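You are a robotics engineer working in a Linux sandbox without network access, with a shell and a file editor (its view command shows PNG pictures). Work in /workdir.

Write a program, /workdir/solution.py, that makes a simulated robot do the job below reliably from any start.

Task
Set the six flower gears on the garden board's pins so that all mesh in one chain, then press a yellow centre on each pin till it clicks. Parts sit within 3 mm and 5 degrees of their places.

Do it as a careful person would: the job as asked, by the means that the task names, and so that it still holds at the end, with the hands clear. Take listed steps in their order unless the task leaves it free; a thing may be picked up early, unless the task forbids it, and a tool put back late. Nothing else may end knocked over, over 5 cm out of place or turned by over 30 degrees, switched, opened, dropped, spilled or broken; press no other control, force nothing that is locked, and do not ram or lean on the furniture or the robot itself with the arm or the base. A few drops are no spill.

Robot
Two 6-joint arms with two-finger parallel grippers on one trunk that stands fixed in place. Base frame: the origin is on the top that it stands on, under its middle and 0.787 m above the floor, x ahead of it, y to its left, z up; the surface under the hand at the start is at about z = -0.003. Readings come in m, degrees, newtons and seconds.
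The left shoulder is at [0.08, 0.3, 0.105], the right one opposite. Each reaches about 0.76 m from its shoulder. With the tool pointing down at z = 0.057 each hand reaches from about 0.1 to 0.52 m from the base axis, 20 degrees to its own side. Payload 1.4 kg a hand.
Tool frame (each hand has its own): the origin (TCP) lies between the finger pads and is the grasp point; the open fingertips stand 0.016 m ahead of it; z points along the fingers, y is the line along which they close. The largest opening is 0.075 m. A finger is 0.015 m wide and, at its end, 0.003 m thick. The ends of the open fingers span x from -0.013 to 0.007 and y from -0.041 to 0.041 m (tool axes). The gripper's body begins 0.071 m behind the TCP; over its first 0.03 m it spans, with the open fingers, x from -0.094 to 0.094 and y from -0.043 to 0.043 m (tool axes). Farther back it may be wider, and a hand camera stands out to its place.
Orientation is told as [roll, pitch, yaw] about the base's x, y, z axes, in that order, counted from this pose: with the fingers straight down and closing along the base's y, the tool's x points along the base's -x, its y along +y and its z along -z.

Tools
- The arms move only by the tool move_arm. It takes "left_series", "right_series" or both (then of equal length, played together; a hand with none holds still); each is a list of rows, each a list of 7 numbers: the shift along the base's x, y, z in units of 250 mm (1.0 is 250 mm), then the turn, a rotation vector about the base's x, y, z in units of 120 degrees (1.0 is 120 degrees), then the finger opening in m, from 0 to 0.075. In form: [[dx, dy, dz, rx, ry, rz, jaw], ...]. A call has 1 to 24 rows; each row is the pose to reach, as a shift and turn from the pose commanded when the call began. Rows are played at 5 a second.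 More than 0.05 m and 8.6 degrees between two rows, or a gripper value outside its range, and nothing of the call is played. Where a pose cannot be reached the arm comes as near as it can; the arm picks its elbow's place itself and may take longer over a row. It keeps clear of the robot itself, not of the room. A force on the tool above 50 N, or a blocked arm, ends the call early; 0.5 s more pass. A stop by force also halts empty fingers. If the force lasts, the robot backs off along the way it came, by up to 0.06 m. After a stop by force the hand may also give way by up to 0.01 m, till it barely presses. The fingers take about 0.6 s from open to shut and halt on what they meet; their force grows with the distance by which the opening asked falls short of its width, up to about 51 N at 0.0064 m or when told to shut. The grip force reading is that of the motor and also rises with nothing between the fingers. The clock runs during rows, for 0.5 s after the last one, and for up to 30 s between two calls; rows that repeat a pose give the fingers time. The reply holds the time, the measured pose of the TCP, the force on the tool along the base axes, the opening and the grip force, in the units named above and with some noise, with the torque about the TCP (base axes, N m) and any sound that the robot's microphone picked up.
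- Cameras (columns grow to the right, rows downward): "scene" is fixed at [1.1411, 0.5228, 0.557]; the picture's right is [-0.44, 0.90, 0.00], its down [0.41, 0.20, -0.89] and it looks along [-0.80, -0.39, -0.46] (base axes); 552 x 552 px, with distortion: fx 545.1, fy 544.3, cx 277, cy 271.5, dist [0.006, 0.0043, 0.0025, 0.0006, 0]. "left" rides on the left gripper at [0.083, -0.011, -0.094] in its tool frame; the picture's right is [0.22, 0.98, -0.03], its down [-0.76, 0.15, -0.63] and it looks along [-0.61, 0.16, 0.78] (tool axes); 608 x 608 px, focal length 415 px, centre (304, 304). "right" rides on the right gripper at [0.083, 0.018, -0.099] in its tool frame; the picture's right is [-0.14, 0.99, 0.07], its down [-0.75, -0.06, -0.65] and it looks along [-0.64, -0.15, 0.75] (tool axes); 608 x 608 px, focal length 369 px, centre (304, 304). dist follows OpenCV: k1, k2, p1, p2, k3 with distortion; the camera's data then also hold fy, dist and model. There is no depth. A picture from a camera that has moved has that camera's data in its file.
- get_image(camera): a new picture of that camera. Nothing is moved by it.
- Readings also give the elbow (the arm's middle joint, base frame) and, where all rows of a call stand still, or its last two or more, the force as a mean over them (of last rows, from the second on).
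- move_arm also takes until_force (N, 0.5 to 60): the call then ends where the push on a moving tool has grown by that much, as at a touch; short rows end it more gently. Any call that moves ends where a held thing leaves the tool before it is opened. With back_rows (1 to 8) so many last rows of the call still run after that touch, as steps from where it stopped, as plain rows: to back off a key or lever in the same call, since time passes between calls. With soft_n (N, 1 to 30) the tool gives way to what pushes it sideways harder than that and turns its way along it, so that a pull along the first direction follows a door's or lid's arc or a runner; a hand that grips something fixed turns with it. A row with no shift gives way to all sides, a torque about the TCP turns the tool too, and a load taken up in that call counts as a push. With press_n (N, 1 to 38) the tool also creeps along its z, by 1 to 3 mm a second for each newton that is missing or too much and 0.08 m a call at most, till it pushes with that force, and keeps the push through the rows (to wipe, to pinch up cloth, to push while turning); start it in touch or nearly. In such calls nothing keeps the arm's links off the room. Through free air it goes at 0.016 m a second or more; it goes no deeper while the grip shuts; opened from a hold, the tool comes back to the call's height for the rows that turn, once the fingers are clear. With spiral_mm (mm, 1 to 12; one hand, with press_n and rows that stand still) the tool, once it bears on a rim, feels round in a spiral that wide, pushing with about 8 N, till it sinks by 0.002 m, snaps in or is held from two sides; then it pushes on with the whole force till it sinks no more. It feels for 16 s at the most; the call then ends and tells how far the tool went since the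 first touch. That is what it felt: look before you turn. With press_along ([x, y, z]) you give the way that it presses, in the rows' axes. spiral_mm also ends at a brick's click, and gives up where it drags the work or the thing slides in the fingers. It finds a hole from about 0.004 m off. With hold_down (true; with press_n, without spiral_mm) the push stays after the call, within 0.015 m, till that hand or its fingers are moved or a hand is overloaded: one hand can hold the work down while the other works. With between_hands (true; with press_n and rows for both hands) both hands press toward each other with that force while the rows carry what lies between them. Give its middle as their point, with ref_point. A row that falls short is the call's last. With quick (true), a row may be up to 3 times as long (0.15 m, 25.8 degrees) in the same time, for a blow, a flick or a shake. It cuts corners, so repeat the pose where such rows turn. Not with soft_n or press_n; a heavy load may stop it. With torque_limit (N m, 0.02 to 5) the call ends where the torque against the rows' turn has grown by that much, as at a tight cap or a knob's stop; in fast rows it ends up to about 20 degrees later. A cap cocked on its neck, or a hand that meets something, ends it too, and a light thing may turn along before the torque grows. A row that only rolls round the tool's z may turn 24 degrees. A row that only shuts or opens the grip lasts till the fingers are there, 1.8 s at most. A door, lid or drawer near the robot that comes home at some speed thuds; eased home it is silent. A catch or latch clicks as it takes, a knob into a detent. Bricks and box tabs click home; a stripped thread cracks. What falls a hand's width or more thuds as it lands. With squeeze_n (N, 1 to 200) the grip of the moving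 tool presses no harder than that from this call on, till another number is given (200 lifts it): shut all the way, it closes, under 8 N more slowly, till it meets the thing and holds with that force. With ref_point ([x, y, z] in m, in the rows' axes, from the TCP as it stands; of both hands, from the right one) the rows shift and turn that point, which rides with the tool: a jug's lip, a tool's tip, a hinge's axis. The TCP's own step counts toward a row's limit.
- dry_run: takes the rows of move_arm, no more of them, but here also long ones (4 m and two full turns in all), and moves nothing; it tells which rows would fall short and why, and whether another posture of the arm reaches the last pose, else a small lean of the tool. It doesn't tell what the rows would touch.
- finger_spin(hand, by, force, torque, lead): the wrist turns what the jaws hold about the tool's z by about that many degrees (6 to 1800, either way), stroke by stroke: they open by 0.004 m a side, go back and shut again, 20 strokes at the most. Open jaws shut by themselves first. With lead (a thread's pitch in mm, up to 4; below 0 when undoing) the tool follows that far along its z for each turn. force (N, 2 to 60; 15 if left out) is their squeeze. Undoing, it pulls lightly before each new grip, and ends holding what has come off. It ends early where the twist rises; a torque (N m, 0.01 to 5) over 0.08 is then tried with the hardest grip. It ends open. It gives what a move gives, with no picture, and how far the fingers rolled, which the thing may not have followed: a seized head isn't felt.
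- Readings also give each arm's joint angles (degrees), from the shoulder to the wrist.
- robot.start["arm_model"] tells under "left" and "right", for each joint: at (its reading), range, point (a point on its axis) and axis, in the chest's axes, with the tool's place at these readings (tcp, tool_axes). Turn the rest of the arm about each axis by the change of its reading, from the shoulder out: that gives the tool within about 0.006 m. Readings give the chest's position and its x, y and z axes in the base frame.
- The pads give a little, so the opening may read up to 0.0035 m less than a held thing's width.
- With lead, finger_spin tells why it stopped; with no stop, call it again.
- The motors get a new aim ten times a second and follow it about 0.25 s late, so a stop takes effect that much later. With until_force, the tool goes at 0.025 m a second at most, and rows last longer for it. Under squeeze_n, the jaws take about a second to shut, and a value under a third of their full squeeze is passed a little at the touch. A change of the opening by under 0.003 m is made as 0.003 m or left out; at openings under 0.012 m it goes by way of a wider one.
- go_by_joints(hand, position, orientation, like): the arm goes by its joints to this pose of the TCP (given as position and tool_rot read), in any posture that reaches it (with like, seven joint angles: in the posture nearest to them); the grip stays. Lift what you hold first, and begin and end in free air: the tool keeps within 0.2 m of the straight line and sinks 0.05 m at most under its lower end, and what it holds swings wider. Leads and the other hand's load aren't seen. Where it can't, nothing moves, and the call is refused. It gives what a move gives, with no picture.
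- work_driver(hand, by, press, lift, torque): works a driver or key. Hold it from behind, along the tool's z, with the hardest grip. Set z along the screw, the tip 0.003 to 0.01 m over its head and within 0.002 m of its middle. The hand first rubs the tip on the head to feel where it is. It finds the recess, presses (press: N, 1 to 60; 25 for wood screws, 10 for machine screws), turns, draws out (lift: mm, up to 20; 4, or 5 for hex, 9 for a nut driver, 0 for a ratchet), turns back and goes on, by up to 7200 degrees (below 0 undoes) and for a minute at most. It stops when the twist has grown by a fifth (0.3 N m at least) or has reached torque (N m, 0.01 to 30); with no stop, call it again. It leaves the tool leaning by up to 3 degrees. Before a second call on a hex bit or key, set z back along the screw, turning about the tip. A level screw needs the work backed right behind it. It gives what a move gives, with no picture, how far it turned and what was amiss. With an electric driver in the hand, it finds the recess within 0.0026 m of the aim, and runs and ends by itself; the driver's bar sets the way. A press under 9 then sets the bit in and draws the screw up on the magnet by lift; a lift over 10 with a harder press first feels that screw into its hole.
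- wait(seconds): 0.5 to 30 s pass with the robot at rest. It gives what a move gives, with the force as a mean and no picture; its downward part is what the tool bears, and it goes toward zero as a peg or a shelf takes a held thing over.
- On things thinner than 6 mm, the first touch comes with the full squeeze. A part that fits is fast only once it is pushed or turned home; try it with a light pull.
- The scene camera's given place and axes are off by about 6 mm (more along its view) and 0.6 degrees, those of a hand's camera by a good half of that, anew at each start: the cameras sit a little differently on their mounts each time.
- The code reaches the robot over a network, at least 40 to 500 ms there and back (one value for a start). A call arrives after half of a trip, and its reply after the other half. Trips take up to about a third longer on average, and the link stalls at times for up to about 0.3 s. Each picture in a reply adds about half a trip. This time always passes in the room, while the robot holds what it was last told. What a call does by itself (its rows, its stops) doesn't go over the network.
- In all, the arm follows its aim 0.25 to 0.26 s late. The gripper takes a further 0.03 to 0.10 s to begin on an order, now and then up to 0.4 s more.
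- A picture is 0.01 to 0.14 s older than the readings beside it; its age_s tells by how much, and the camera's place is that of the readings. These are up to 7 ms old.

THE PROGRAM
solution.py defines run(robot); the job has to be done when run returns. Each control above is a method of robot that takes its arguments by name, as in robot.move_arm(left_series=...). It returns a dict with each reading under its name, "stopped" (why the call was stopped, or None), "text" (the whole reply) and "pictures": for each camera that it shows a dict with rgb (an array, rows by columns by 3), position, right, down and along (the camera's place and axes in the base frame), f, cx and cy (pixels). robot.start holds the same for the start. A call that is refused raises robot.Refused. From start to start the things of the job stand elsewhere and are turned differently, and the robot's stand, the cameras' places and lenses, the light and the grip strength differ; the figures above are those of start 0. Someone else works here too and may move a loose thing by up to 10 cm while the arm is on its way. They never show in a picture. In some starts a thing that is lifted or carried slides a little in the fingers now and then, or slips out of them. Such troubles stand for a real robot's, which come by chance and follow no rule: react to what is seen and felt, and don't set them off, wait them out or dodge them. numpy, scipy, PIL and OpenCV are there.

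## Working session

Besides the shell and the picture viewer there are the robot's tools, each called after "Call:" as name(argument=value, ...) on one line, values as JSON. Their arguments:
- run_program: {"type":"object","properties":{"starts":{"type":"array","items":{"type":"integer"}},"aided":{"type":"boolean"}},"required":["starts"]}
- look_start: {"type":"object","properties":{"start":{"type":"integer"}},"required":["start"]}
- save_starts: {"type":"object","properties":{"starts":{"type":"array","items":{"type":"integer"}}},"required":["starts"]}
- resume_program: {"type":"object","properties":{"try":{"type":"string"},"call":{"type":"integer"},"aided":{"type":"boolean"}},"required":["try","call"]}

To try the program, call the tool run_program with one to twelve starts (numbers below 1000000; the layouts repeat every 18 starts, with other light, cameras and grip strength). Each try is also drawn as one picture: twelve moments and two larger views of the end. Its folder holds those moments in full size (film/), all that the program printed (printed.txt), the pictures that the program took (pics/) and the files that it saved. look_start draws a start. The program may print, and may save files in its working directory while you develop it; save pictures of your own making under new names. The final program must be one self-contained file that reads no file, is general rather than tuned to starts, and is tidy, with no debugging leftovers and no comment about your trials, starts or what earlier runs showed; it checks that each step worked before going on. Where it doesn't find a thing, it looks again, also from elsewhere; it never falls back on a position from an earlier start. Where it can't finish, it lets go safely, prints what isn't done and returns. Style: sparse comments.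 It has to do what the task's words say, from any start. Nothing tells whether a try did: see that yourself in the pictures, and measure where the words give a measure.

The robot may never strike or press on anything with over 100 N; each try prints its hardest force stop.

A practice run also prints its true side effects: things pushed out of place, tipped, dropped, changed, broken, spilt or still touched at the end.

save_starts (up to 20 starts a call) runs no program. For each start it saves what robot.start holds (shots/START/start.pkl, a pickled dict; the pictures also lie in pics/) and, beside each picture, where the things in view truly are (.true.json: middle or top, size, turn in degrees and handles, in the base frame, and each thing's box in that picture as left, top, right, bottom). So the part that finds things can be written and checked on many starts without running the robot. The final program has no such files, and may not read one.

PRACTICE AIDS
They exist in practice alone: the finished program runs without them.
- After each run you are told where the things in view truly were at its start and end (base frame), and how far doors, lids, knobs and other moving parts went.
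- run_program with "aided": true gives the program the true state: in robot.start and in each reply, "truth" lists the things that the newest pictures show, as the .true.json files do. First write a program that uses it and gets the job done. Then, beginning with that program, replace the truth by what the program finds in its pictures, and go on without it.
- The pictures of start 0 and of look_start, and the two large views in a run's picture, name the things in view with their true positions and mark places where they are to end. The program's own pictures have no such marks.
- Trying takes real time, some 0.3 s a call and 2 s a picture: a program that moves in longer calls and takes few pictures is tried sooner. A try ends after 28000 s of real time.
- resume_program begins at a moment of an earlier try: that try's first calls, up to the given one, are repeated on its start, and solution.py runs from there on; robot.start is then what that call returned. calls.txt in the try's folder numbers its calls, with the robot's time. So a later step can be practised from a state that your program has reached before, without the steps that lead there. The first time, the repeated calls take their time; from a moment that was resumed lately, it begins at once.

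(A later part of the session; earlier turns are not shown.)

```bash
cd /workdir && cat src/room.py
```

```text
# ---------------------------------------------------------------- what is on the table

SWIVEL = np.eye(6)[0]
NEAR_SWEEP, FAR_SWEEP = np.array([0, -18, 94, 83, 58, 110.0]), np.array([0, 15, 55, 80, 120, -105.0])
SWEEP = [NEAR_SWEEP + SWIVEL * a for a in range(-100, 39, 23)] + [FAR_SWEEP + SWIVEL * a for a in range(55, -26, -20)]
PARKED = np.array([-25, -8, 80, 80, 90, 0.0])
MAST = solid((0.02, 0), 1.0, 0.05)


def table_grid(step):
    return np.stack(np.meshgrid(np.arange(-0.05, 0.85, step), np.arange(-0.85, 0.85, step)), -1)


def mosaic(views, images, grid, z):
    """The mean of images over the views, laid on the level z."""
    total, weight = 0, 0.3
    for view, image in zip(views, images):
        uv = view.project(flat3(grid, z))
        seen = view.sees(uv)[..., None]
        total, weight = total + sample(image, uv).reshape(grid.shape[:2] + (-1,)) * seen, weight + seen
    return (total / weight).astype(np.float32)


def blobs(image, radius):
    """How far each place stands out from its surroundings, along the line where it does so least."""
    smooth, ways = blur(image, radius / 3), np.round(circle(8)[:4, :2] * 1.6 * radius).astype(int)
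    return smooth - np.max([np.roll(smooth, way, (0, 1)) + np.roll(smooth, -way, (0, 1)) for way in ways], axis=0) / 2


def tall_things(views, table):
    """Heights over a grid of what stands up: places that, seen from any side, hide the table behind them."""
    grid = table_grid(0.008)

    def shades():
        return (np.log(blur(view.smooth, 2) + 25) for view in views)

    def layer(images, z):
        spots = [view.project(flat3(grid, z)) for view in views]
        return (np.array([sample(image, uv) for image, uv in zip(images, spots)]),
                np.array([view.sees(uv) for view, uv in zip(views, spots)]))

    def middle(colours, seen):
        ranked = np.sort(np.where(seen[..., None], colours, 9), axis=0)
        return np.take_along_axis(ranked, (seen.sum(0) // 2)[None, ..., None], 0)[0]

    def differs(change):
        return length(change - 0.7 * change.mean(-1, keepdims=True))

    colours, seen = layer(shades(), table)
    gains = np.zeros((len(views), 1, 1, 3), np.float32)
    for _ in range(4):
        ground = middle(colours - gains, seen)
        gains[:, 0, 0] = [np.median((c - ground)[s], axis=0) if s.any() else np.zeros(3) for c, s in zip(colours, seen)]
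    odd = []
    for view, shade, gain in zip(views, shades(), gains):
        pixels = np.stack(np.meshgrid(*map(np.arange, view.size)), -1)
        cells = (view.on_plane(pixels, table)[..., :2] - grid[0, 0]) / 0.008
        odd.append(np.clip(differs(shade - gain - sample(ground, cells)) / 0.1 - 1, 0, 1))
    levels, evidence = np.arange(0.04, 0.24, 0.012), []
    for level in levels:
        values, seen = layer(odd, table + level)
        evidence.append(blur((values * seen).sum(0) / (seen.sum(0) + 1), 0.8) - 0.42)
    standing = np.cumsum(evidence, axis=0)
    heights = levels[(standing >= 0.9 * standing.max(0)).argmax(0)]
    return grid, heights * (standing[:5].max(0) > 0.3) * (standing.max(0) > 0.6)


def count_near(pose, others, distance):
    return sum(length((pose - other)[:2, 3]) < distance for other in others)


def part_solids(part, pose):
    hulls = [apply(pose, hull) for hull in part.hulls()]
    return [solid(h.mean(0), h[:, 2].max(), length((h - h.mean(0))[:, :2]).max()) for h in hulls]


class Item:
    """A gear or centre: pose is where it lies, if that is known; seat is its pose on the board once it is on a pin."""

    def __init__(self, part):
        self.kind, self.part, self.pose, self.seat = part, part, None, None
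        self.last_place, self.walls, self.failed_yaws = None, [], []

    def lose(self, place):
        self.pose, self.seat, self.last_place, self.failed_yaws = None, None, place, []

    def hindrance(self, yaw):
        """A cost for gripping across a rim, or in a way that has failed."""
        return sum(max(70 - abs(wrap(yaw - bad, 180)), 0) for bad in self.walls + self.failed_yaws)


class Room:
    def __init__(self, arms):
        self.arms, self.board, self.sights = arms, None, []
        self.table, self.items, self.mirages, self.vacated = 0.0, [], [], []
        self.clutter, self.lowest_look = [], 0.25

    def placed(self, without=()):
        """The items whose places are known, with their poses."""
        poses = [(item, item.pose if item.seat is None else self.board.pose @ item.seat) for item in self.items]
        return [(item, pose) for item, pose in poses if pose is not None and item not in without]

    def solids(self, without=()):
        board, found = self.board, [MAST, solid((0, 0), self.table - 0.003, 2)] + self.clutter
        if board:
            found.append(solid(board.pose[:, 3], board.pose[2, 3], 0.004, board.half, bearing(board.pose[:, 0])))
            found += [solid(p, p[2] + board.pin_height, PIN_RADIUS) for p in apply(board.pose, board.pins)]
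        return found + [s for item, pose in self.placed(without) for s in part_solids(item.part, pose)]

    def ground(self, place):
        """The point under place on which a part would lie: on a seated gear, on the board, or on the table or a tray."""
        discs = [pose[2, 3] + DISC for item, pose in self.placed() if item.seat is not None
                 and isinstance(item.part, Gear) and length(place[:2] - pose[:2, 3]) < item.part.radius]
        return flat3(place, max(discs, default=self.board.pose[2, 3] if self.board.beyond(place) < 0 else self.table + 0.003))

    def free_spots(self, item):
        """Level places where item can be put down: where gears lay, and on the board."""
        board, solids = self.board, self.solids([item])
        spots = self.vacated + list(apply(board.pose, box(*[np.linspace(-h, h, 7) for h in board.half - 0.02], (0,))))
        ring = np.c_[np.vstack([circle(24) * r for r in np.linspace(0, item.part.radius + 0.01, 7)]), np.zeros(7 * 24)]
        return [spot for spot in spots if clearance(ring + [*spot + UP * 4 * MM, 0], solids) > 0]

    def hides(self, item, yaw):
        """Whether item may not show to a camera that comes in low, facing yaw."""
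        return count_near(item.pose, self.mirages, 0.012) or any(abs(wrap(wall + 90 - yaw)) < 60 for wall in item.walls)

    def screened(self, view, pose):
        """The view without the pins, hubs and centres that stand between the camera and a part at pose."""
        board, view = self.board, copy(view)
        hulls = [apply(board.pose, cylinder(PIN_RADIUS, HUB_TOP, board.pin_height) + pin) for pin in board.pins]
        hulls += [apply(place, hull) for item, place in self.placed() if length((place - pose)[:3, 3]) > 12 * MM
                  for hull in item.part.hulls()[isinstance(item.part, Gear):]]
        view.hide([apply(inv(view.pose), hull) for hull in hulls if hull[:, 2].max() > pose[2, 3] + 12 * MM
                   and length(hull.mean(0) - view.pose[:3, 3]) < length((pose - view.pose)[:3, 3])])
        return view

    def park(self, arm):
        if np.abs(arm.q - PARKED).max() > 5:
            arm.travel(PARKED, self.solids())

    def go(self, arm, posture, without=()):
        for other in self.arms:
            if other is not arm:
                self.park(other)
        arm.travel(posture, self.solids(without))

    def sweep(self, arm):
        """Views of all the table on the arm's side; each sweep takes them from other places than the one before."""
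        views, shift = [], (0, 9, -7)[arm.sweeps % 3]
        arm.sweeps += 1
        for posture in SWEEP + shift * SWIVEL:
            if arm.route(posture, self.solids()):
                self.go(arm, posture)
                views.append(arm.look())
        return views

    def peer(self, arm, target, roll, nearest):
        """A view of target, from no nearer than nearest, with the wrist rolled; None if there is no place for it."""
        gripper, solids, yaw = arm.gripper(), self.solids(), bearing(target - arm.chain.foot)
        for farther, aside, lean, sideways in product((0, 0.05, 0.1, 0.16, 0.24), (0, 0.25, -0.25), range(0, 41, 10), (0.2, 0)):
            axes = tool_axes(yaw, lean) @ rot([sideways * roll * RAD, 0, 0]) @ spin(roll)
            sight = unit(np.array([aside, -0.3, 1])) * (nearest + farther)
            goal = frame(axes, target - axes @ apply(arm.mount, sight))
            if goal[2, 3] > self.lowest_look and (goal @ arm.mount)[2, 3] - target[2] > 0.5 * length(sight):
                q = arm.posture(goal)
                if q is not None and clearance(arm.balls(q, gripper), solids) > 0.03 and arm.route(q, solids):
                    self.go(arm, q)
                    return arm.look()
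        return None

    def spot_board(self, views):
        """The board's rough place: where most of the table is green."""
        grid = table_grid(0.01)
        green = blur(mosaic(views, (looks_green(v).astype(np.float32) for v in views), grid, BOARD_HEIGHT), 6)
        if green.max() < 0.15:
            raise Trouble("the garden board isn't in view")
        return flat3(grid.reshape(-1, 2)[green.argmax()], BOARD_HEIGHT)

    def map_board(self, views, spot):
        """Starts the map from the fullest view of the board and adds the others."""
        rectangles = sorted(((*print_rectangle(v, spot), v) for v in views), key=lambda r: -r[0])
        rectangles = [r for r in rectangles if r[0] > 0.15 * rectangles[0][0]]
        if not rectangles:
            raise Trouble("the garden board isn't in view")
        full = [r for r in rectangles if r[0] > 0.9 * rectangles[0][0]]
        _, pose, scale, first = min(full, key=lambda r: length(r[3].pose[:3, 3] - spot))
        board = self.board = Board(pose, scale)
        sight = board.locate(first, board.locate(first, inv(pose) @ first.pose, 0.02, 5).camera, 0.015, 4)
        board.absorb(sight)
        self.sights, waiting = [sight], [r[3] for r in rectangles if r[3] is not first]
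        for shift, turn in ((0.03, 5), (0.01, 2)):
            waiting = [view for view in waiting if not self.add_sight(view, shift, turn)]
            board.adjust(self.sights, 2)
            self.calibrate()

    def add_sight(self, view, shift, turn):
        board = self.board
        view.update()
        sight = board.recognise(view, board.pose, shift, turn)
        if not sight:
            return False
        board.absorb(sight)
        self.sights.append(sight)
        if len(self.sights) in (2, 4, 7):
            board.adjust(self.sights, 1)
        return True

    def calibrate(self):
        """Fits the arms' errors and the board's size so that all sights agree on one level board."""
        count = len(Chain.ERROR_SPREAD)
        spread = np.r_[Chain.ERROR_SPREAD, Chain.ERROR_SPREAD, 0.01, 0.1]
        doubt = np.array([np.hypot(board_doubt(s), np.r_[[0.4 * MM + 0.001 * length(s.camera[:3, 3])] * 3, [0.002] * 3])
                          for s in self.sights])

        def residuals(y):
            x, poses = y * spread, []
            for s in self.sights:
                arm, seen = s.view.arm, inv(s.camera)
                error = x[self.arms.index(arm) * count:][:count]
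                seen[:3, 3] *= 1 + x[-1]
                T = arm.chain.true_pose(s.view.q, error) @ arm.mount @ seen
                poses.append(np.r_[T[:3, 3] - UP * (0.02 + x[-2]), T[2, :2], bearing(T[:3, 0]) * RAD])
            poses = np.array(poses)
            # Only changes from sight to sight count sideways, so a board that was moved makes one outlier.
            slides = wrap(np.diff(poses, axis=0), 2 * math.pi) / np.hypot(doubt[1:], doubt[:-1])
            # In its first posture a tool lies within a few millimetres of where it is read.
            firsts = [(arm.chain.true_pose(arm.first, x[k * count:][:count]) - arm.chain.forward(arm.first)[0])[:3, 3]
                      for k, arm in enumerate(self.arms)]
            return np.r_[(poses / doubt)[:, 2:5].ravel(), slides[:, [0, 1, 5]].ravel()], np.r_[y, np.ravel(firsts) / 0.004]

        y = np.r_[self.arms[0].error, self.arms[1].error, 0, 0] / spread
        y, _ = fit(lambda y: (residuals(y)[0] / 6, y), y, 4, 1e-3)
        y, _ = fit(residuals, y, 6, 1e-3)
        dbg('calibrate', len(self.sights), residuals(y)[0].std())
        x = y * spread
        self.arms[0].error, self.arms[1].error = x[:count], x[count:2 * count]
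        self.board.rescale(1 + x[-1])
        self.board.pose[2, 3] = 0.02 + x[-2]
        for s in self.sights:
            s.camera[:3, 3] *= 1 + x[-1]
            s.view.update()
        self.board.place(self.sights[-1])

    def find(self, views, part, hints):
        """The places where the views show such a part, best first; hints are where one was lost."""
        grid, found, single = table_grid(0.003), [], isinstance(part, Gear)
        colour = mosaic(views, (part.colour(view) for view in views), grid, self.table + 0.014)[..., 0]
        distance = np.min([length(grid - view.pose[:2, 3]) for view in views], axis=0)
        spots = maxima(blobs(colour, part.radius / 0.003) / (1 + (distance / 0.4) ** 4), 0.02, 7)
        for place in hints + [grid[row, col] for col, row in spots[:5 if single and not hints else 20]]:
            match = self.confirm(views, part, frame(None, self.ground(flat3(place))), 1 + bool(hints))
            if match and all(length((match.pose - other.pose)[:2, 3]) > 1.5 * part.radius for other in found):
                found.append(match)
            if match and single and match.quality > 0.6:
                return [match]
        return sorted(found, key=lambda f: -f.quality)

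    def confirm(self, views, part, guess, loose):
        def handicap(view):
            hidden = 1 - view.sees(view.project(apply(guess, circle(12) * (part.radius + 0.01)))).mean()
            way = view.pose[:3, 3] - guess[:3, 3]
            return way @ way / way[2] + hidden + (hidden > 0.5)

        fits = []
        for view in sorted((v for v in views if handicap(v) < 1.3), key=handicap)[:3]:
            match = part.locate(view, Guess(view, guess, (0.016, 0.016, 0.004), part.rocking), loose)
            fits.append(Record(**vars(match), view=view) if match else Record(quality=0))
            if len(fits) == 2 and max(f.quality for f in fits) < 0.4:
                break
        fits.sort(key=lambda f: -f.quality)
        quality = np.mean([f.quality for f in fits[:2]]) if fits else 0
        if quality < 0.3:
            return None
        part, view, pose = fits[0].part, fits[0].view, fits[0].pose
        if pose[2, 3] < self.table:
            pose[:3, 3] = view.on_plane(view.project(pose[:3, 3]), self.table)
        return Record(part=part, pose=pose, quality=quality, walls=part.walls(view, pose))

    def renew(self, views):
        """Updates where the loose items lie."""
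        def in_view(pose):
            return any(v.sees(v.project(pose[:3, 3]), 30) and length((v.pose - pose)[:3, 3]) < 0.45 for v in views)

        loose, views = [item for item in self.items if item.seat is None], [copy(view) for view in views]
        for view in views:
            view.hide([apply(inv(view.pose) @ pose, item.part.hulls()[-1]) for item, pose in self.placed(loose)])
        for part in dict.fromkeys(item.kind for item in loose):
            mine = [item for item in loose if item.kind is part]
            found = self.find(views, part, [i.last_place for i in mine if i.pose is None and i.last_place is not None])
            dbg('found', part.name, [(round(float(f.quality), 2), f.part.turn) for f in found[:8]])
            taken = [self.board.pose @ item.seat for item in self.items if item.seat is not None and item.kind is part]
            taken += [item.pose for item in loose if part is self.cap and item.kind is not part and item.pose is not None]
            options = [f for f in found if f.quality > part.fair + 0.05 * count_near(f.pose, self.mirages, 0.012)]
            options += [Record(**vars(i), quality=0.65 if in_view(i.pose) else 2) for i in mine if i.pose is not None]
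            mine.sort(key=lambda item: item.pose is not None)
            for item in mine:
                item.pose = None
            for option in sorted(options, key=lambda o: -o.quality):
                if mine and not count_near(option.pose, taken, 1.5 * part.radius):
                    item = mine.pop()
                    item.part, item.pose, item.walls = option.part, option.pose, option.walls
                    taken.append(item.pose)

    def seek(self, lost):
        """Looks for any of the lost items: round their last places, then all over the table."""
        views = []
        for place in [item.last_place for item in lost if item.last_place is not None] + [None]:
            for arm in sorted(self.arms, key=lambda arm: -length(arm.q - PARKED) if place is None else length(place - arm.chain.foot)):
                more = self.sweep(arm) if place is None else list(filter(None, [self.peer(arm, place, r, 0.28) for r in (-80, 80)]))
                if more:
                    views += more
                    self.renew(views)
                if any(item.pose is not None for item in lost):
                    return
        raise Trouble(f"the {lost[0].part.name} is nowhere to be seen")

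    def seek_board(self):
        board = self.board
        for arm, roll in product(sorted(self.arms, key=lambda arm: -length(arm.q - PARKED)), (80, -80, 0, 50, -50)):
            view = self.peer(arm, board.pose[:3, 3], roll, 0.33)
            if view is None:
                continue
            view.hide(arm.held_hulls())
            area, pose, _ = print_rectangle(view, board.pose[:3, 3])
            if area:
                yaw = bearing(board.pose[:, 0])
                pose = frame(spin(yaw + wrap(bearing(pose[:, 0]) - yaw, 90)), pose[:3, 3])
                for guess in [board.pose] + [pose @ frame(spin(turn)) for turn in (0, 180, 90, -90)]:
                    sight = board.recognise(view, guess, 0.03, 5)
                    if sight:
                        dbg('board found', view.number, len(sight.seen), len(sight.uv))
                        return board.place(sight)
                board.pose = pose
        raise Trouble("the garden board isn't in view")

    def survey(self):
        self.board = None
        for arm in self.arms:
            arm.play(arm.steps([arm.aim, arm.lifted(arm.q, 0.2, 1), arm.lifted(arm.q, 0.3, 1)], 0.035))
        views = self.sweep(self.arms[0]) + self.sweep(self.arms[1])
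        spot = self.spot_board(views)
        views += filter(None, [self.peer(arm, spot, roll, 0.33) for arm in self.arms[::-1] for roll in (-100, -65, 65, 100)])
        self.map_board(views, spot)
        board = self.board
        board.choose_pins(self.sights)
        self.table = board.pose[2, 3] - BOARD_HEIGHT * board.pin_height / PIN_HEIGHT
        for view in views:
            view.update()
        self.gears, self.cap = [Gear(colour, board.part_scale()) for colour in board.colours], Cap(board.part_scale())
        self.items = [Item(part) for part in self.gears + [self.cap] * len(board.pins)]
        self.renew(views)
        self.find_clutter(views)

    def find_clutter(self, views):
        grid, heights = tall_things(views, self.table)
        cells = flat3(grid)
        known = self.board.beyond(cells) < 0.012
        for item in self.items:
            if item.pose is not None:
                known |= length(cells - flat3(item.pose[:3, 3])) < item.part.radius + 0.015
        for arm in self.arms:
            known |= length(cells - arm.chain.foot) < 0.09
        count, labels = cv2.connectedComponents(((heights > 0) & ~known).astype(np.uint8))
        self.clutter, self.lowest_look = [], 0.1
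        for cell in (labels == k for k in range(1, count)):
            centre, size, angle = cv2.minAreaRect(grid[cell].astype(np.float32))
            if cell.sum() >= 4:
                self.clutter.append(solid(centre, self.table + np.percentile(heights[cell], 70), 0.006, np.array(size) / 2, angle))
        dbg('clutter', np.round(self.clutter, 2)[:, [0, 1, 2, 4, 5]].tolist() if self.clutter else '')
```

```bash
cd /workdir && cat src/parts.py
```

```text
# ---------------------------------------------------------------- gears and centres

MODULE = 5 * MM
DISC, HUB_TOP, HUB_RADIUS, BORE_RADIUS = 7.4 * MM, 20.2 * MM, 10.95 * MM, 4.35 * MM
CRANK_ARM, CRANK_RADIUS, CRANK_TOP = 28 * MM, 5.7 * MM, 34 * MM
TOOTH = np.array([[-6.25, 3.0], [0.0, 3.2], [4.0, 1.1]]) * MM
STRIPE = np.array([12.2, -1.3, 1.35]) * MM
CAP_RADIUS, CAP_WALL, CAP_TOP = 10.5 * MM, 10 * MM, 17 * MM
GEARS = {"white": (8, None), "blue": (10, 213), "pink": (11, 326), "orange": (12, 22), "purple": (14, 270),
         "red": (16, 355)}
CRANKED = "red"
STRIPE_EDGE, TOP_EDGE, OUTLINE, HUB_EDGE, BORE_EDGE = range(5)


def hue_match(view, hue, width):
    return np.exp(-(((view.hue - hue + 180) % 360 - 180) / width) ** 4)


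class Guess:
    """A part's likely pose, taken into the camera's frame; it may be off by reach along axes and by tilt (rad) about them."""

    def __init__(self, view, pose, reach, tilt, axes=np.eye(3)):
        self.pose, self.axes = inv(view.pose) @ pose, view.pose[:3, :3].T @ axes
        self.reach, self.tilt = np.array(reach), tilt
        self.pixels_per_mm = view.f[0] * MM / length(self.pose[:3, 3])

    def shifts(self, step, most=1.0):
        spans = np.minimum(self.reach[:2], most)
        return box(*[np.linspace(-s, s, 2 * math.ceil(s / step) + 1) for s in spans], (0,)) @ self.axes.T

    def misfit(self, pose):
        tilt = self.pose[:3, :2] @ (pose[:3, 2] @ self.pose[:3, 1::-1] * [-1, 1])
        return np.r_[(pose - self.pose)[:3, 3] @ self.axes / self.reach, tilt @ self.axes / self.tilt]


class Gear:
    fair, rocking, tip_gap, turn = 0.5, 0.18, 3.5 * MM, 0

    def __init__(self, colour, scale):
        self.name, self.scale = colour + " gear", scale
        self.teeth, self.hue = GEARS[colour]
        self.crank = colour == CRANKED
        self.step = 2 * math.pi / self.teeth
        pitch = self.teeth * MODULE / 2
        self.radius, self.height = (pitch + TOOTH[2, 0]) * scale[0], HUB_TOP * scale[2]
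        self.grip_width, self.grip_floor, self.seat_height = 2 * HUB_RADIUS * scale[0], DISC * scale[2], 1.5 * MM
        self.opening = self.grip_width + 16 * MM
        flank = TOOTH + [pitch, 0]
        self.outline = self.around(np.vstack([flank * [1, -1], flank[::-1]]))
        self.posts = [cylinder(HUB_RADIUS, DISC, HUB_TOP) * scale]
        if self.crank:
            self.posts.append(cylinder(CRANK_RADIUS, DISC, CRANK_TOP, CRANK_ARM) * scale)

        middle, length = (pitch + STRIPE[1] + STRIPE[0]) / 2, (pitch + STRIPE[1] - STRIPE[0]) / 2
        a = np.array([0, 30, 60, 90, 120, 150, 180, 210, 240, 270, 300, 330]) * RAD
        stripe = self.around(np.c_[middle + length * np.cos(a), STRIPE[2] * np.sin(a)], DISC)
        stripe_way = self.around(np.c_[-length * np.sin(a), STRIPE[2] * np.cos(a)])
        side = np.roll(self.outline, -1, 0) - self.outline
        tip = np.arange(len(side)) % 6 == 2
        rim = np.vstack([(self.outline + t * side)[m] for t, m in ((0.3, ~tip), (0.7, ~tip), (0.5, tip))])
        rim_way = np.vstack([side[~tip], side[~tip], side[tip]])
        ring, ring_way = circle(24), circle(24, math.pi / 2)
        groups = [(stripe, stripe_way, STRIPE_EDGE), (rim + UP * DISC * scale, rim_way, TOP_EDGE),
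                  (rim, rim_way, OUTLINE), ((ring * HUB_RADIUS + UP * HUB_TOP) * scale, ring_way, HUB_EDGE),
                  ((ring * BORE_RADIUS + UP * (HUB_TOP - MM)) * scale, ring_way, BORE_EDGE)]
        self.edge = np.vstack([g[0] for g in groups])
        self.way = np.vstack([g[1] / np.linalg.norm(g[1], axis=1, keepdims=True) for g in groups])
        self.group = np.concatenate([[g[2]] * len(g[0]) for g in groups])

        between = np.array([math.cos(self.step / 2), math.sin(self.step / 2)])
        self.probes = [self.around([[middle + k * length, 0] for k in (-0.5, 0.1, 0.65)], DISC),
                       self.around([[pitch + 2 * MM, 0]], DISC),
                       self.around([between * (pitch + MM), [pitch + 8 * MM, 0]], DISC),
                       (circle(5) * 2 * MM + UP * (HUB_TOP - MM)) * scale]

    def around(self, xy, z=0.0):
        return np.vstack([flat3(xy, z) @ rot(UP * k * self.step).T for k in range(self.teeth)]) * self.scale

    def hulls(self):
        return [cylinder(self.radius * 1.02, 0, self.grip_floor)] + self.posts

    def colour(self, view):
        if self.hue is None:
            low = view.smooth.min(2)
            return np.clip(np.log((low + 10) / blur(low + 10, 25)) * 3, 0, 1) * np.clip(2.5 - 7 * view.sat, 0, 1)
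        floor = {22: 0.4, 355: 0.35}.get(self.hue, 0.15)
        return hue_match(view, self.hue, 17 if floor > 0.2 else 26) * np.clip((view.sat - floor) / 0.25, 0, 1)

    def walls(self, view, pose):
        return []

    def stripes(self, view):
        """An image in which the petals' stripes are bright."""
        r, g, b = cv2.split(np.log(view.smooth + 25))
        return 4 * ((r + g) / 2 - b) if self.hue is None else {213: r, 22: b}.get(self.hue, g)

    def search(self, view, guess, tilts):
        """Likely poses near the guess, by a template's score."""
        size = guess.pixels_per_mm
        stripes, colour, shade = self.stripes(view), blur(self.colour(view), 0.8 * size), np.log(view.val + 10)
        ridge = np.clip((blur(stripes, 0.9 * size) - blur(stripes, 2.5 * size)) / 0.12, -1, 1)
        hole = np.clip((blur(shade, 5 * size) - blur(shade, 1.5 * size)) / 0.2, -1, 1)
        maps = [m * view.clear for m in (ridge, 0.5 * colour - 0.25, 0.25 - 0.5 * colour, 0.2 * hole)]

        def best(centre, spins, shifts):
            R = np.array([centre[:3, :3] @ rot(UP * s) for s in spins])
            score = 0
            for image, points in zip(maps, self.probes):
                p = (points @ R.transpose(0, 2, 1) + centre[:3, 3]).astype(np.float32)
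                score = score + sample(image, view.pixels(p[:, None] + shifts[:, None].astype(np.float32))).mean(2)
            i, j = np.unravel_index(score.argmax(), score.shape)
            return score[i, j], frame(R[i], centre[:3, 3] + shifts[j])

        spins = (np.arange(8) - 4) / 8 * self.step
        found = [best(guess.pose, spins, guess.shifts(1.6 * MM))]
        for tilt in tilts:
            level, reach = (found[0][1], 6 * MM) if length(tilt) < 0.3 else (guess.pose, 16 * MM)
            found.append(best(level @ frame(rot(tilt), UP * self.radius * length(tilt)), spins, guess.shifts(1.6 * MM, reach)))
        found.sort(key=lambda f: -f[0])
        return [best(p, spins[1:] / 4, guess.shifts(0.7 * MM, 1.4 * MM))[1] for _, p in found[:3]]

    def turn_to_crank(self, view, pose):
        wood = hue_match(view, 28, 16) * (view.sat > 0.2) * view.clear
        post = np.array([[CRANK_ARM, 0, z] for z in np.linspace(DISC + 2 * MM, CRANK_TOP, 9)]) * self.scale
        weight = np.linspace(2, 0.3, 9)
        options = [pose @ frame(rot(UP * k * self.step)) for k in range(self.teeth)]
        return max(options, key=lambda p: sample(wood, view.pixels(apply(p, post))) @ weight)

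    def refine(self, view, start, guess):
        stripes, colour, size, x = self.stripes(view), self.colour(view), guess.pixels_per_mm, np.zeros(11)
        for reach, noise in ((max(3, 2 * size), 1.0), (max(2.5, 1.2 * size), 0.6), (2, 0.4), (2, 0.4)):
            pose = nudged(start, x)
            uv, n = view.normals(apply(pose, self.edge), -self.way @ pose[:3, :3].T)
            body = np.zeros(view.clear.shape, np.uint8)
            for z in np.linspace(0, self.grip_floor, 9):
                cv2.fillPoly(body, [np.round(view.pixels(apply(pose, self.outline + UP * z))).astype(np.int32)], 1)
            posts = [grow(view.cover([apply(pose, p)]), 2) for p in self.posts]
            use = view.sees(uv) & ((self.group >= HUB_EDGE) | ~view.lookup(posts[0], uv))
            use &= (self.group != OUTLINE) | ~view.lookup(body > 0, uv + 2 * n)
            if self.crank:
                use &= ~view.lookup(posts[1], uv)
            if use.mean() < 0.25 or use[self.group == STRIPE_EDGE].mean() < 0.1:
                return None
            uv, n, group, points = uv[use], n[use], self.group[use], self.edge[use]
            steps = np.arange(-reach, reach + 0.1, 0.25)
            line, half = uv[:, None] + steps[:, None] * n[:, None], 0.8 * n[:, None]
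            inner, outer = sample(view.smooth, line - half), sample(view.smooth, line + half)
            response = np.linalg.norm(inner - outer, axis=2) / (inner.mean((1, 2)) + 20)[:, None]
            for kind, image in ((STRIPE_EDGE, stripes), (BORE_EDGE, -view.val), (OUTLINE, colour if self.hue else None)):
                if image is not None:
                    rows = group == kind
                    fall = sample(image, (line - half)[rows]) - sample(image, (line + half)[rows])
                    response[rows] = fall if kind == STRIPE_EDGE and not self.hue else response[rows] * (fall > 0)
            offset, height = peak(response, steps)
            good = (height > 0.06) & (np.abs(offset) < reach - 0.4)
            edge = uv + offset[:, None] * n
            sigma = noise * np.array([1, 1.5, 2, 1.5, 1.5])[group]

            def residuals(y):
                moved = nudged(start, y)
                miss = ((view.pixels(apply(moved, points)) - edge) * n).sum(1) + y[6:][group]
                return (miss / sigma)[good], np.r_[guess.misfit(moved), y[6:] / 0.3]

            x, _ = fit(residuals, x, 3)
        close = np.zeros(len(good), bool)
        close[good] = np.abs(residuals(x)[0] * sigma[good]) < 0.45 + 0.12 * size
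        quality = (close[group == STRIPE_EDGE].mean() + close[group != STRIPE_EDGE].mean()) / 2
        return Record(part=self, pose=view.pose @ nudged(start, x), quality=quality, seen=use.mean())

    def locate(self, view, guess, loose=0):
        """The match of the gear near the guess, or None; it may lie on a rim if loose is 1, or on anything if it is 2."""
        slope = 5.5 * MM / self.radius
        on_rim, steep = np.vstack([circle(8) * slope, circle(4) * slope / 2]), np.vstack([circle(9) * 0.35, circle(12) * 0.55])
        best = None
        for options in ([], on_rim, steep)[:1 + loose]:
            for pose in self.search(view, guess, options):
                if self.crank and loose:
                    pose = self.turn_to_crank(view, pose)
                found = self.refine(view, pose, guess)
                if found and (best is None or found.quality > best.quality):
                    best = found
            if best and best.quality > 0.7:
                break
        return best


class Cap:
    """A centre that stands upright, lies on its side (turn 90, its dome along x) or upside down (turn 180)."""
    name, crank = "yellow centre", False
    fair, rocking, tip_gap = 0.55, 0.01, 2 * MM

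    def __init__(self, scale, turn=0, forms=None):
        self.turn, self.forms = turn, forms or [self]
        self.radius, self.tall = CAP_RADIUS * scale[0], CAP_TOP * scale[2]
        self.grip_width, self.grip_floor, self.seat_height = 2 * self.radius, 0.0, 22.5 * MM * scale[2]
        self.opening, self.height = self.grip_width + 12 * MM, self.grip_width if turn == 90 else self.tall
        dome = [(CAP_RADIUS * math.cos(a), CAP_WALL + (CAP_TOP - CAP_WALL) * math.sin(a))
                for a in np.linspace(0, 1.5, 10)]
        self.body = self.resting(86 if turn == 90 else turn)
        self.skin = apply(self.body, np.vstack([circle(48) * r + UP * z for r, z in [(CAP_RADIUS, 0.0)] + dome]) * scale)
        if not turn:
            self.forms += [Cap(scale, other, self.forms) for other in (90, 180)]

    def resting(self, turn):
        R = rot([0, turn * RAD, 0])
        return frame(R, UP * (self.radius * abs(R[2, 0]) + self.tall / 2 * abs(R[2, 2])) - R[:, 2] * self.tall / 2)

    def hulls(self):
        return [self.skin[::3]]

    def colour(self, view):
        return hue_match(view, 50, 20) * view.sat

    def walls(self, view, pose):
        """Bearings along which straight edges, such as a tray's rim, run close by the centre."""
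        view, shade, out = copy(view), np.log(view.smooth + 20), circle(72)[:, None, None]
        view.hide([apply(inv(view.pose) @ pose, self.skin)])
        lines = pose[:3, 3] + MM * (5 * UP + out * np.arange(9, 22)[:, None, None] + np.cross(UP, out) * np.arange(-27, 28, 3)[:, None])
        inner, outer = (view.project(lines + side * MM * out) for side in (-1.2, 1.2))
        seen = view.sees(inner) & view.sees(outer)
        step = np.ma.array(sample(shade, outer) - sample(shade, inner), mask=np.stack([~seen] * 3, -1))
        strength = (length(np.ma.median(step, axis=2).filled(0)) * (seen.sum(2) > 7)).max(1)
        strongest = np.max([np.roll(strength, k) for k in range(-10, 11)], axis=0)
        return [5 * k + 90 for k in np.nonzero((strength == strongest) & (strength > 0.3))[0]]

    def edges(self, view, pose):
        """Points on the outline, and their pixels and normals."""
        uv = view.pixels(apply(pose, self.skin))
        hull = cv2.convexHull(uv.astype(np.float32), returnPoints=False)[:, 0]
        hull = np.r_[hull, hull[0]]
        way = np.r_[0, np.cumsum(length(np.diff(uv[hull], axis=0)))]
        points = np.array([np.interp(np.arange(48) * way[-1] / 48, way, c) for c in self.skin[hull].T]).T
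        return points, *view.normals(apply(pose, points), unit(np.roll(points, -1, 0) - np.roll(points, 1, 0)) @ pose[:3, :3].T)

    def search(self, view, guess, colour):
        _, uv, n = self.edges(view, guess.pose)
        shifts, middle = guess.shifts(MM), apply(guess.pose, UP * self.height / 2)
        uv = view.pixels(middle + shifts)[:, None] + (uv - view.pixels(middle)) * (middle[2] / (middle + shifts)[:, 2, None, None])
        gap = (0.6 + 0.6 * guess.pixels_per_mm) * n
        across, along = (length(sample(view.smooth, uv - g) - sample(view.smooth, uv + g)) for g in (gap, gap[:, ::-1] * [1, -1]))
        contrast = np.clip(5 * (sample(colour, uv - gap) - sample(colour, uv + gap)), -1, 1)
        score = (contrast + (across - along) / (across + along + 8)) * view.sees(uv)
        return frame(None, shifts[score.sum(1).argmax()]) @ guess.pose

    def refine(self, view, guess, colour, holes):
        start, size, x = self.search(view, guess, colour), guess.pixels_per_mm, np.zeros(6)
        for span in (2 + size, 2 + size / 2, 2):
            points, uv, n = self.edges(view, nudged(start, x))
            steps = np.arange(-span, span + 0.1, 0.25)
            line, half = uv[:, None] + steps[:, None] * n[:, None], 0.8 * n[:, None]
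            fall = sample(colour, line - 4 * half) - sample(colour, line + 4 * half)
            across, along = (length(sample(view.smooth, line - h) - sample(view.smooth, line + h))
                             for h in (half, half[..., ::-1] * [1, -1]))
            offset, height = peak(np.maximum(across - along, 0) * np.clip(0.6 + 3 * fall, 0, 1), steps)
            use = view.sees(uv)
            good = use & (height > 2) & (np.abs(offset) < span - 0.4)
            if good.sum() < 10:
                return None
            edge = uv + offset[:, None] * n

            def residuals(y):
                miss = ((view.pixels(apply(nudged(start, y), points)) - edge) * n).sum(1)
                return miss[good] / 0.7, np.r_[guess.misfit(nudged(start, y)), y[5] / (0.2 if self.turn == 90 else 1e-3)]

            x, _ = fit(residuals, x, 3)
        close = np.zeros(len(good))
        close[good] = np.exp(-(residuals(x)[0] * 0.7 / (0.7 + 0.12 * size)) ** 2)
        filled = np.clip(sample(colour, 0.5 * (uv + uv.mean(0)))[use].mean() / 0.4, 0, 1)
        body = nudged(start, x) @ self.body
        bore_shows = unit(body[:3, 3]) @ body[:3, 2]
        if bore_shows > 0.3:
            filled *= np.interp(sample(holes, view.pixels(apply(body, circle(6) * 2 * MM))).mean(), (0.15, 0.4), (0.6, 1.1))
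        elif bore_shows < 0.1:
            inside = np.vstack([uv + share * (uv.mean(0) - uv) for share in (0.5, 0.7, 0.9)])
            filled *= np.interp((sample(holes, inside) * view.sees(inside)).max(), (0.35, 0.5), (1, 0.6))
        return Record(part=self, pose=view.pose @ nudged(start, x), quality=filled * close[use].mean(), seen=use.mean())

    def locate(self, view, guess, loose=0):
        """The match of a centre near the guess, or None; a loose one may lie any way up."""
        filled = cv2.morphologyEx(view.val, cv2.MORPH_CLOSE, np.ones((2 * int(4.5 * guess.pixels_per_mm) + 3,) * 2))
        images = self.colour(view), 1 - (view.val + 5) / (filled + 5)
        first = self.refine(view, guess, *images)
        if not (loose and first and first.quality > 0.15):
            return first
        others = [form.refine(view, Guess(view, first.pose @ frame(spin(yaw)), (4 * MM, 4 * MM, 2 * MM), self.rocking), *images)
                  for form in self.forms for yaw in (range(0, 360, 30) if form.turn == 90 else (0,))]
        return max(filter(None, [first] + others), key=lambda m: m.quality * (1 if m.part is self else 0.9 * m.seen))
```

```bash
cd /workdir && cat src/arm.py src/log.py src/drops.py; cat ed.py fn.sh tr.sh
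```

```text
# ---------------------------------------------------------------- the arms

OPEN = 0.075
LIMITS = np.array([[-125, 100], [-60, 112], [20, 168], [-85, 85], [30, 150], [-112, 112]])
READY = np.array([0, 25, 75, 80, 90, 0.0])
STIFFNESS = np.array([80, 80, 80, 10, 10, 10]) * RAD


def within_limits(q, margin):
    return q is not None and ((q > LIMITS[:, 0] + margin) & (q < LIMITS[:, 1] - margin)).all()


def string_of_balls(a, b, radius, count):
    return np.c_[np.linspace(a, b, count), np.full(count, radius)]


def gripper_balls(width, eye):
    corners = [box((back, (back + front) / 2, front), (0, thick), (z,)) * MM + [0, width / 2, 0]
               for z, back, front, thick in FINGER_SECTIONS]
    finger = np.vstack([np.linspace(a, b, n) for a, b, n in zip(corners, corners[1:], (5, 3, 2))]).reshape(-1, 3)
    fingers = np.vstack([finger, finger * [1, -1, 1]])
    body = box((-0.08, -0.04, 0), (-0.04, 0, 0.04), (-0.078,))
    return np.vstack([np.c_[fingers, np.zeros(len(fingers))], np.c_[body, np.full(len(body), 0.025)],
                      string_of_balls([-0.044, 0, -0.11], [-0.044, 0, -0.19], 0.036, 3),
                      np.r_[eye[:3, 3] - 0.008 * eye[:3, 2], 0.018]])


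class Arm:
    """Postures are joint readings; poses are where the tool truly is, by the calibration."""

    def __init__(self, robot, side):
        self.robot, self.side = robot, side
        self.chain = Chain(robot.start["arm_model"][side], np.array(robot.start["chest position"]))
        self.error, self.trim = np.zeros(len(Chain.ERROR_SPREAD)), np.zeros(6)
        self.jaw, self.held, self.grip = OPEN, None, None
        self.sweeps, self.clicked = 0, False
        self.note(robot.start)
        self.aim = self.first = self.q
        view = View(robot.start["pictures"][side])
        self.told_mount = inv(self.chain.forward(self.q)[0]) @ view.pose
        self.mount, self.mount_miss = find_mount(view, self.told_mount, self.width)

    def note(self, reply):
        roll, pitch, yaw = reply[self.side + "_tool_rot"]
        axes = spin(yaw) @ rot([0, pitch * RAD, 0]) @ rot([roll * RAD, 0, 0]) @ FINGERS_DOWN
        coarse = np.array(reply[self.side + "_joint angles"])[Chain.JOINTS]
        fine = self.chain.solve(frame(axes, reply[self.side + "_position"]), coarse)
        self.q = coarse if fine is None else fine
        self.width = reply[self.side + "_width"]
        self.load = np.r_[reply[self.side + "_contact_force"], reply[self.side + "_wrist_torque"]]
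        self.clicked |= any(word in str(reply.get("heard")) for word in ("snap", "click"))
        self.reply = reply

    def pose(self, q=None):
        return self.chain.true_pose(self.q if q is None else q, self.error)

    def posture(self, goal, near=None, margin=0.0):
        """The joint readings that give the pose goal, or None."""
        if near is None:
            near = READY + np.eye(6)[0] * bearing(goal[:3, 3] - self.chain.foot) * self.chain.axis[0, 2]
        q = self.chain.readings_for(goal, self.error, near)
        if within_limits(q, margin) and self.room_at_foot(q) > 3 * MM * margin:
            return q if within_limits(self.chain.solve(goal, q), margin) else None
        return None

    def room_at_foot(self, q):
        ends = apply(self.chain.forward(q)[0], [self.mount[:3, 3], np.zeros(3)])
        return clearance(np.c_[ends, [0.1, 0.1]], [solid(self.chain.foot, 0.115, 0)])

    def reach(self, goal):
        """The posture for goal; at the edge of the arm's reach the tool leans a little."""
        axis = np.cross(unit(flat3(goal[:3, 3]) - self.chain.foot), UP)
        for lean in (0, 1.5, 3, 5, 8, -3):
            q = self.posture(frame(rot(axis * lean * RAD) @ goal[:3, :3], goal[:3, 3]), margin=-2.5)
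            if q is not None:
                return q
        raise Trouble(f"the {self.side} hand can't reach {goal[:3, 3].round(3)}")

    def balls(self, q, gripper):
        """Centres and radii of balls that fill the arm; gripper has those in the tool's frame."""
        T, p, _ = self.chain.forward(q + self.chain.offsets(q, self.error))
        stand = self.chain.stand(self.error)
        T, p = stand @ T, apply(stand, p)
        links = [string_of_balls(p[1], p[2], 0.04, 6)[1:], string_of_balls(p[2], p[3], 0.042, 6), np.r_[p[4], 0.055]]
        return np.vstack([np.c_[apply(T, gripper[:, :3]), gripper[:, 3]]] + links)

    def gripper(self):
        balls = gripper_balls(max(self.width, self.jaw), self.mount)
        if self.held is None:
            return balls
        skin = apply(self.grip, cylinder(self.held.radius, 0, self.held.height / 2))
        return np.vstack([balls, np.c_[skin, np.zeros(len(skin))], np.r_[self.grip[:3, 3], 0]])

    def look(self):
        view = View(self.robot.get_image(camera=self.side)["pictures"][self.side], self)
        view.update()
        view.hide([apply(inv(self.mount), hull) for hull in gripper_hulls(self.width)])
        return view

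    def grips(self, part):
        return abs(self.width + 1.2 * MM - part.grip_width) < 3 * MM

    def held_hulls(self):
        return [apply(inv(self.mount) @ self.grip, hull) for hull in self.held.hulls()] if self.held else []

    def play(self, postures, **options):
        """Commands one posture a row."""
        postures = self.steps([self.aim, postures[0]], 0.04) + postures[1:]
        for first in range(0, len(postures), 24):
            part = postures[first:first + 24]
            origin = self.chain.forward(self.aim)[0]
            poses = [self.chain.forward(q)[0] for q in part]
            rows = [np.r_[(T - origin)[:3, 3] / 0.25, rotvec(T[:3, :3] @ origin[:3, :3].T) / RAD / 120, self.jaw].tolist()
                    for T in poses]
            try:
                self.note(self.robot.move_arm(**{self.side + "_series": rows}, **options))
            except self.robot.Refused as refusal:
                raise Trouble(f"a move was refused: {refusal}")
            why = self.reply["stopped"] or next((key for key in self.reply if "out of reach" in key), None)
            self.aim = self.q if why else part[-1]
            if why:
                raise Trouble(f"the {self.side} hand was stopped: {why}")

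    def steps(self, stations, step):
        """Postures along straight lines in joint space, no more than step apart at the tool."""
        postures = []
        for a, b in zip(stations, stations[1:]):
            speeds = np.array([(b - a) * RAD @ self.chain.motions(q)[1] for q in np.linspace(a, b, 4)])
            count = max(length(speeds[:, :3]).max() / step, length(speeds[:, 3:]).max() / (7 * RAD), 1)
            postures += list(np.linspace(a, b, math.ceil(count) + 1)[1:])
        return postures

    def lifted(self, q, height, reach):
        """A posture over q at that height and within that reach, with as little extra lean as it takes."""
        T = self.pose(q)
        out = flat3(T[:3, 3]) - self.chain.foot
        for extra in range(0, 50, 6):
            axes = rot(np.cross(unit(out), UP) * extra * RAD) @ T[:3, :3]
            for radius in min(length(out), reach) - np.array([0, 0.03, 0.06]):
                found = self.posture(frame(axes, self.chain.foot + unit(out) * radius + UP * max(height, T[2, 3])), q)
                if found is not None:
                    return found
        return q

    def route(self, goal, solids):
        """The lowest way to the posture goal that keeps clear of solids, or None."""
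        gripper, best = self.gripper(), None
        ends = [self.balls(q, gripper) for q in (self.q, goal)]
        gaps = [clearance(end, solids) for end in ends]
        straight = [(0, 1)] if min(end[0, 2] for end in ends) > 0.06 else []
        for height, reach in straight + list(product((0.11, 0.14, 0.18, 0.24, 0.3), (1, 0.4, 0.3))):
            over = [self.lifted(q, height, reach) for q in (self.q, goal)] if height else []
            postures = self.steps([self.aim] + over + [goal], 0.025 if self.held else 0.035)
            spare = 1.0
            for q in postures:
                balls = self.balls(q, gripper)
                needed = min([0.02] + [gap + 0.2 * length(balls[0] - end[0]) - 0.004 for gap, end in zip(gaps, ends)])
                spare = min(spare, clearance(balls, solids) - needed, 3 * (self.room_at_foot(q) + 0.008))
            if best is None or spare > best[0]:
                best = spare, postures
            if spare >= 0:
                break
        return best[1] if best[0] > -0.018 else None

    def travel(self, goal, solids):
        postures = self.route(goal, solids)
        if postures is None:
            raise Trouble(f"no free way for the {self.side} arm")
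        self.trim = np.zeros(6)
        self.play(postures + [goal])

    def glide(self, goal, step=6 * MM):
        """Goes straight to the pose goal."""
        start = self.pose()
        shift, turn = (goal - start)[:3, 3], rotvec(goal[:3, :3] @ start[:3, :3].T)
        count = math.ceil(max(length(shift) / step, length(turn) / (3 * RAD), 1))
        trim = self.trim * (shift[2] < 0)
        self.play([self.reach(frame(rot(turn * t) @ start[:3, :3], start[:3, 3] + shift * t)) + trim
                   for t in np.arange(1, count + 1) / count])

    def settle(self, goal):
        """Comes down onto goal with a fading wobble, so that the joints' friction leaves the same small error."""
        q, over = self.reach(goal), self.reach(raised(goal, 8 * MM))
        course = [(1, 0.7), (1, -0.6), (0.85, 0.45), (0.7, -0.3), (0.55, 0.2), (0.4, -0.1), (0.2, 0), (0, 0)]
        postures = [q + (over - q) * up + wobble * np.array([1, 0, 1, 1.5, 1.5, 1.5]) + self.trim for up, wobble in course]
        self.play(self.steps([self.aim, postures[0]], 0.015) + postures[1:])
        self.trim = np.clip(self.trim + 0.6 * (q - self.q), -1.5, 1.5)

    def press(self, place, force):
        """Held up at the pose place, pushes straight down: each soft joint is led on by its torque over its stiffness."""
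        q = self.reach(place)
        true = self.chain.solve(place, q)
        lead = np.clip(-force * self.chain.motions(true)[1][:, 2] / STIFFNESS,
                       LIMITS[:, 0] - 2.5 - np.minimum(q, true), LIMITS[:, 1] + 2.5 - np.maximum(q, true))
        self.play(self.steps([self.aim, q + lead], 8 * MM) + [q + lead] * 2)

    def set_jaw(self, jaw, **options):
        self.jaw = float(np.clip(jaw, 0, OPEN))
        self.play([self.aim] * 2, **options)


def solid(place, top, radius, half=(0, 0), yaw=0.0):
    """An upright rounded box that reaches down without end."""
    return [place[0], place[1], top, radius, half[0], half[1], math.cos(yaw * RAD), math.sin(yaw * RAD)]


def clearance(balls, solids):
    x, y, top, radius, half_x, half_y, cos, sin = np.asarray(solids).T
    dx, dy = balls[:, :1] - x, balls[:, 1:2] - y
    u, v = np.abs(dx * cos + dy * sin) - half_x, np.abs(dy * cos - dx * sin) - half_y
    beside = np.hypot(np.maximum(u, 0), np.maximum(v, 0)) + np.minimum(np.maximum(u, v), 0) - radius
    above = balls[:, 2:3] - top
    gaps = np.hypot(np.maximum(beside, 0), np.maximum(above, 0)) + np.minimum(np.maximum(beside, above), 0)
    return (gaps - balls[:, 3:]).min()


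import pickle, traceback, time as _time, zlib
LOG, MOVES, LINES = [], [], []
_print=print
def print(*a):
    if not str(a[0]).startswith('Setback'): _print(*a)
class Tap:
    def __init__(s,robot): s.r=robot; s.start=robot.start; s.Refused=robot.Refused; s.n=0; s.time=0
    def get_image(s,**k):
        s.n+=1; s.last=s.r.get_image(**k); return s.last
    def move_arm(s,**k):
        s.n+=1; r=s.r.move_arm(**k); s.time=r['time']; return r
    def __getattr__(s,n):
        s.n+=1; return getattr(s.r,n)
def dbg(*a):
    LINES.append('%d %.0f '%(dbg.tap.n,dbg.tap.time)+' '.join(str(round(float(x),3) if isinstance(x,float) else x) for x in a).replace('np.float64',''))
dbg.done=lambda item: LOG[-1].update(seat=item.seat,released=True,done=item.part.name)
dbg.note=lambda view,**k: view.log.update(k)
_look,_play,_run=Arm.look,Arm.play,run
def look(self):
    v=_look(self); r=self.robot.last; pic=dict(r['pictures'][self.side])
    pic['rgb']=cv2.imencode('.png',np.ascontiguousarray(pic['rgb'],np.uint8),[cv2.IMWRITE_PNG_COMPRESSION,1])[1]
    v.log=dict(side=self.side,q=self.q,pic=pic,truth=r.get('truth'),width=self.width,call=self.robot.n,error=self.error,mount=self.mount,
        tag='/'.join(f.name for f in traceback.extract_stack()[-4:-1]),held=self.held and self.held.name,grip=self.grip)
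    v.number=len(LOG); LOG.append(v.log); return v
def play(self,postures,**k):
    try: return _play(self,postures,**k)
    finally: MOVES.append(dict(side=self.side,aim=self.aim,q=self.q,load=self.load,call=self.robot.n,rows=len(postures),jaw=self.jaw,
        reply={a:b for a,b in self.reply.items() if a not in('pictures','truth','arm_model')},tag='/'.join(f.name for f in traceback.extract_stack()[-4:-1])))
Arm.look,Arm.play=look,play
_travel=Arm.travel
def travel(self,goal,solids):
    n=self.held and self.held.name.split()[-1]
    if n and DROPS.get(n,0)>0 and not self.held.turn and 'lower' in [f.name for f in traceback.extract_stack()] and RNG.random()<0.6:
        P=self.route(goal,solids)
        if P and len(P)>4:
            DROPS[n]-=1; k=RNG.integers(1,len(P)-2); self.play(P[:k]); self.jaw=self.width+0.006; self.play(P[k:k+3]); self.set_jaw(0)
            raise Trouble('DEV DROP')
    _travel(self,goal,solids)
Arm.travel=travel
DROPS=globals().get('DROPS',{}); RNG=np.random.default_rng()
def run(robot):
    dbg.tap=Tap(robot); t0=_time.process_time()
    try: _run(dbg.tap)
    except Exception: dbg(traceback.format_exc()); print(traceback.format_exc()[-400:])
    finally:
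        b=dbg.job.room.board; dbg('cpu',_time.process_time()-t0,'pictures',len(LOG))
        open('dbg.txt','w').write('\n'.join(LINES)+'\n')
        pickle.dump(dict(start=robot.start,log=LOG,moves=MOVES,board=b and vars(b)),open('log.pkl','wb'))

DROPS={'centre':3}
def sub(f,*pairs):
    s=open(f'/workdir/src/{f}.py').read()
    for a,b in zip(pairs[::2],pairs[1::2]):
        assert s.count(a)==1,(f,a,s.count(a)); s=s.replace(a,b)
    open(f'/workdir/src/{f}.py','w').write(s)
def span(f,a,b,new):
    s=open(f'/workdir/src/{f}.py').read(); assert s.count(a)==1,(f,a,s.count(a)); i=s.index(a); j=s.index(b,i+1) if b else len(s)
    open(f'/workdir/src/{f}.py','w').write(s[:i]+new+s[j:])
f () 
{ 
    awk -v a=$2 -v b=$3 '$1>=a && $1<=b' runs/$1/dbg.txt | tr -d "(),'" | sed 's/np.int64//g;s/yellow centre/cap/' | cut -c1-150
}
#!/bin/bash
# tr.sh run [before] [max] : context of the troubles
grep -B${2:-3} -m${3:-6} TROUBLE /workdir/runs/$1/dbg.txt | tr -d ',()' | cut -c1-150
```

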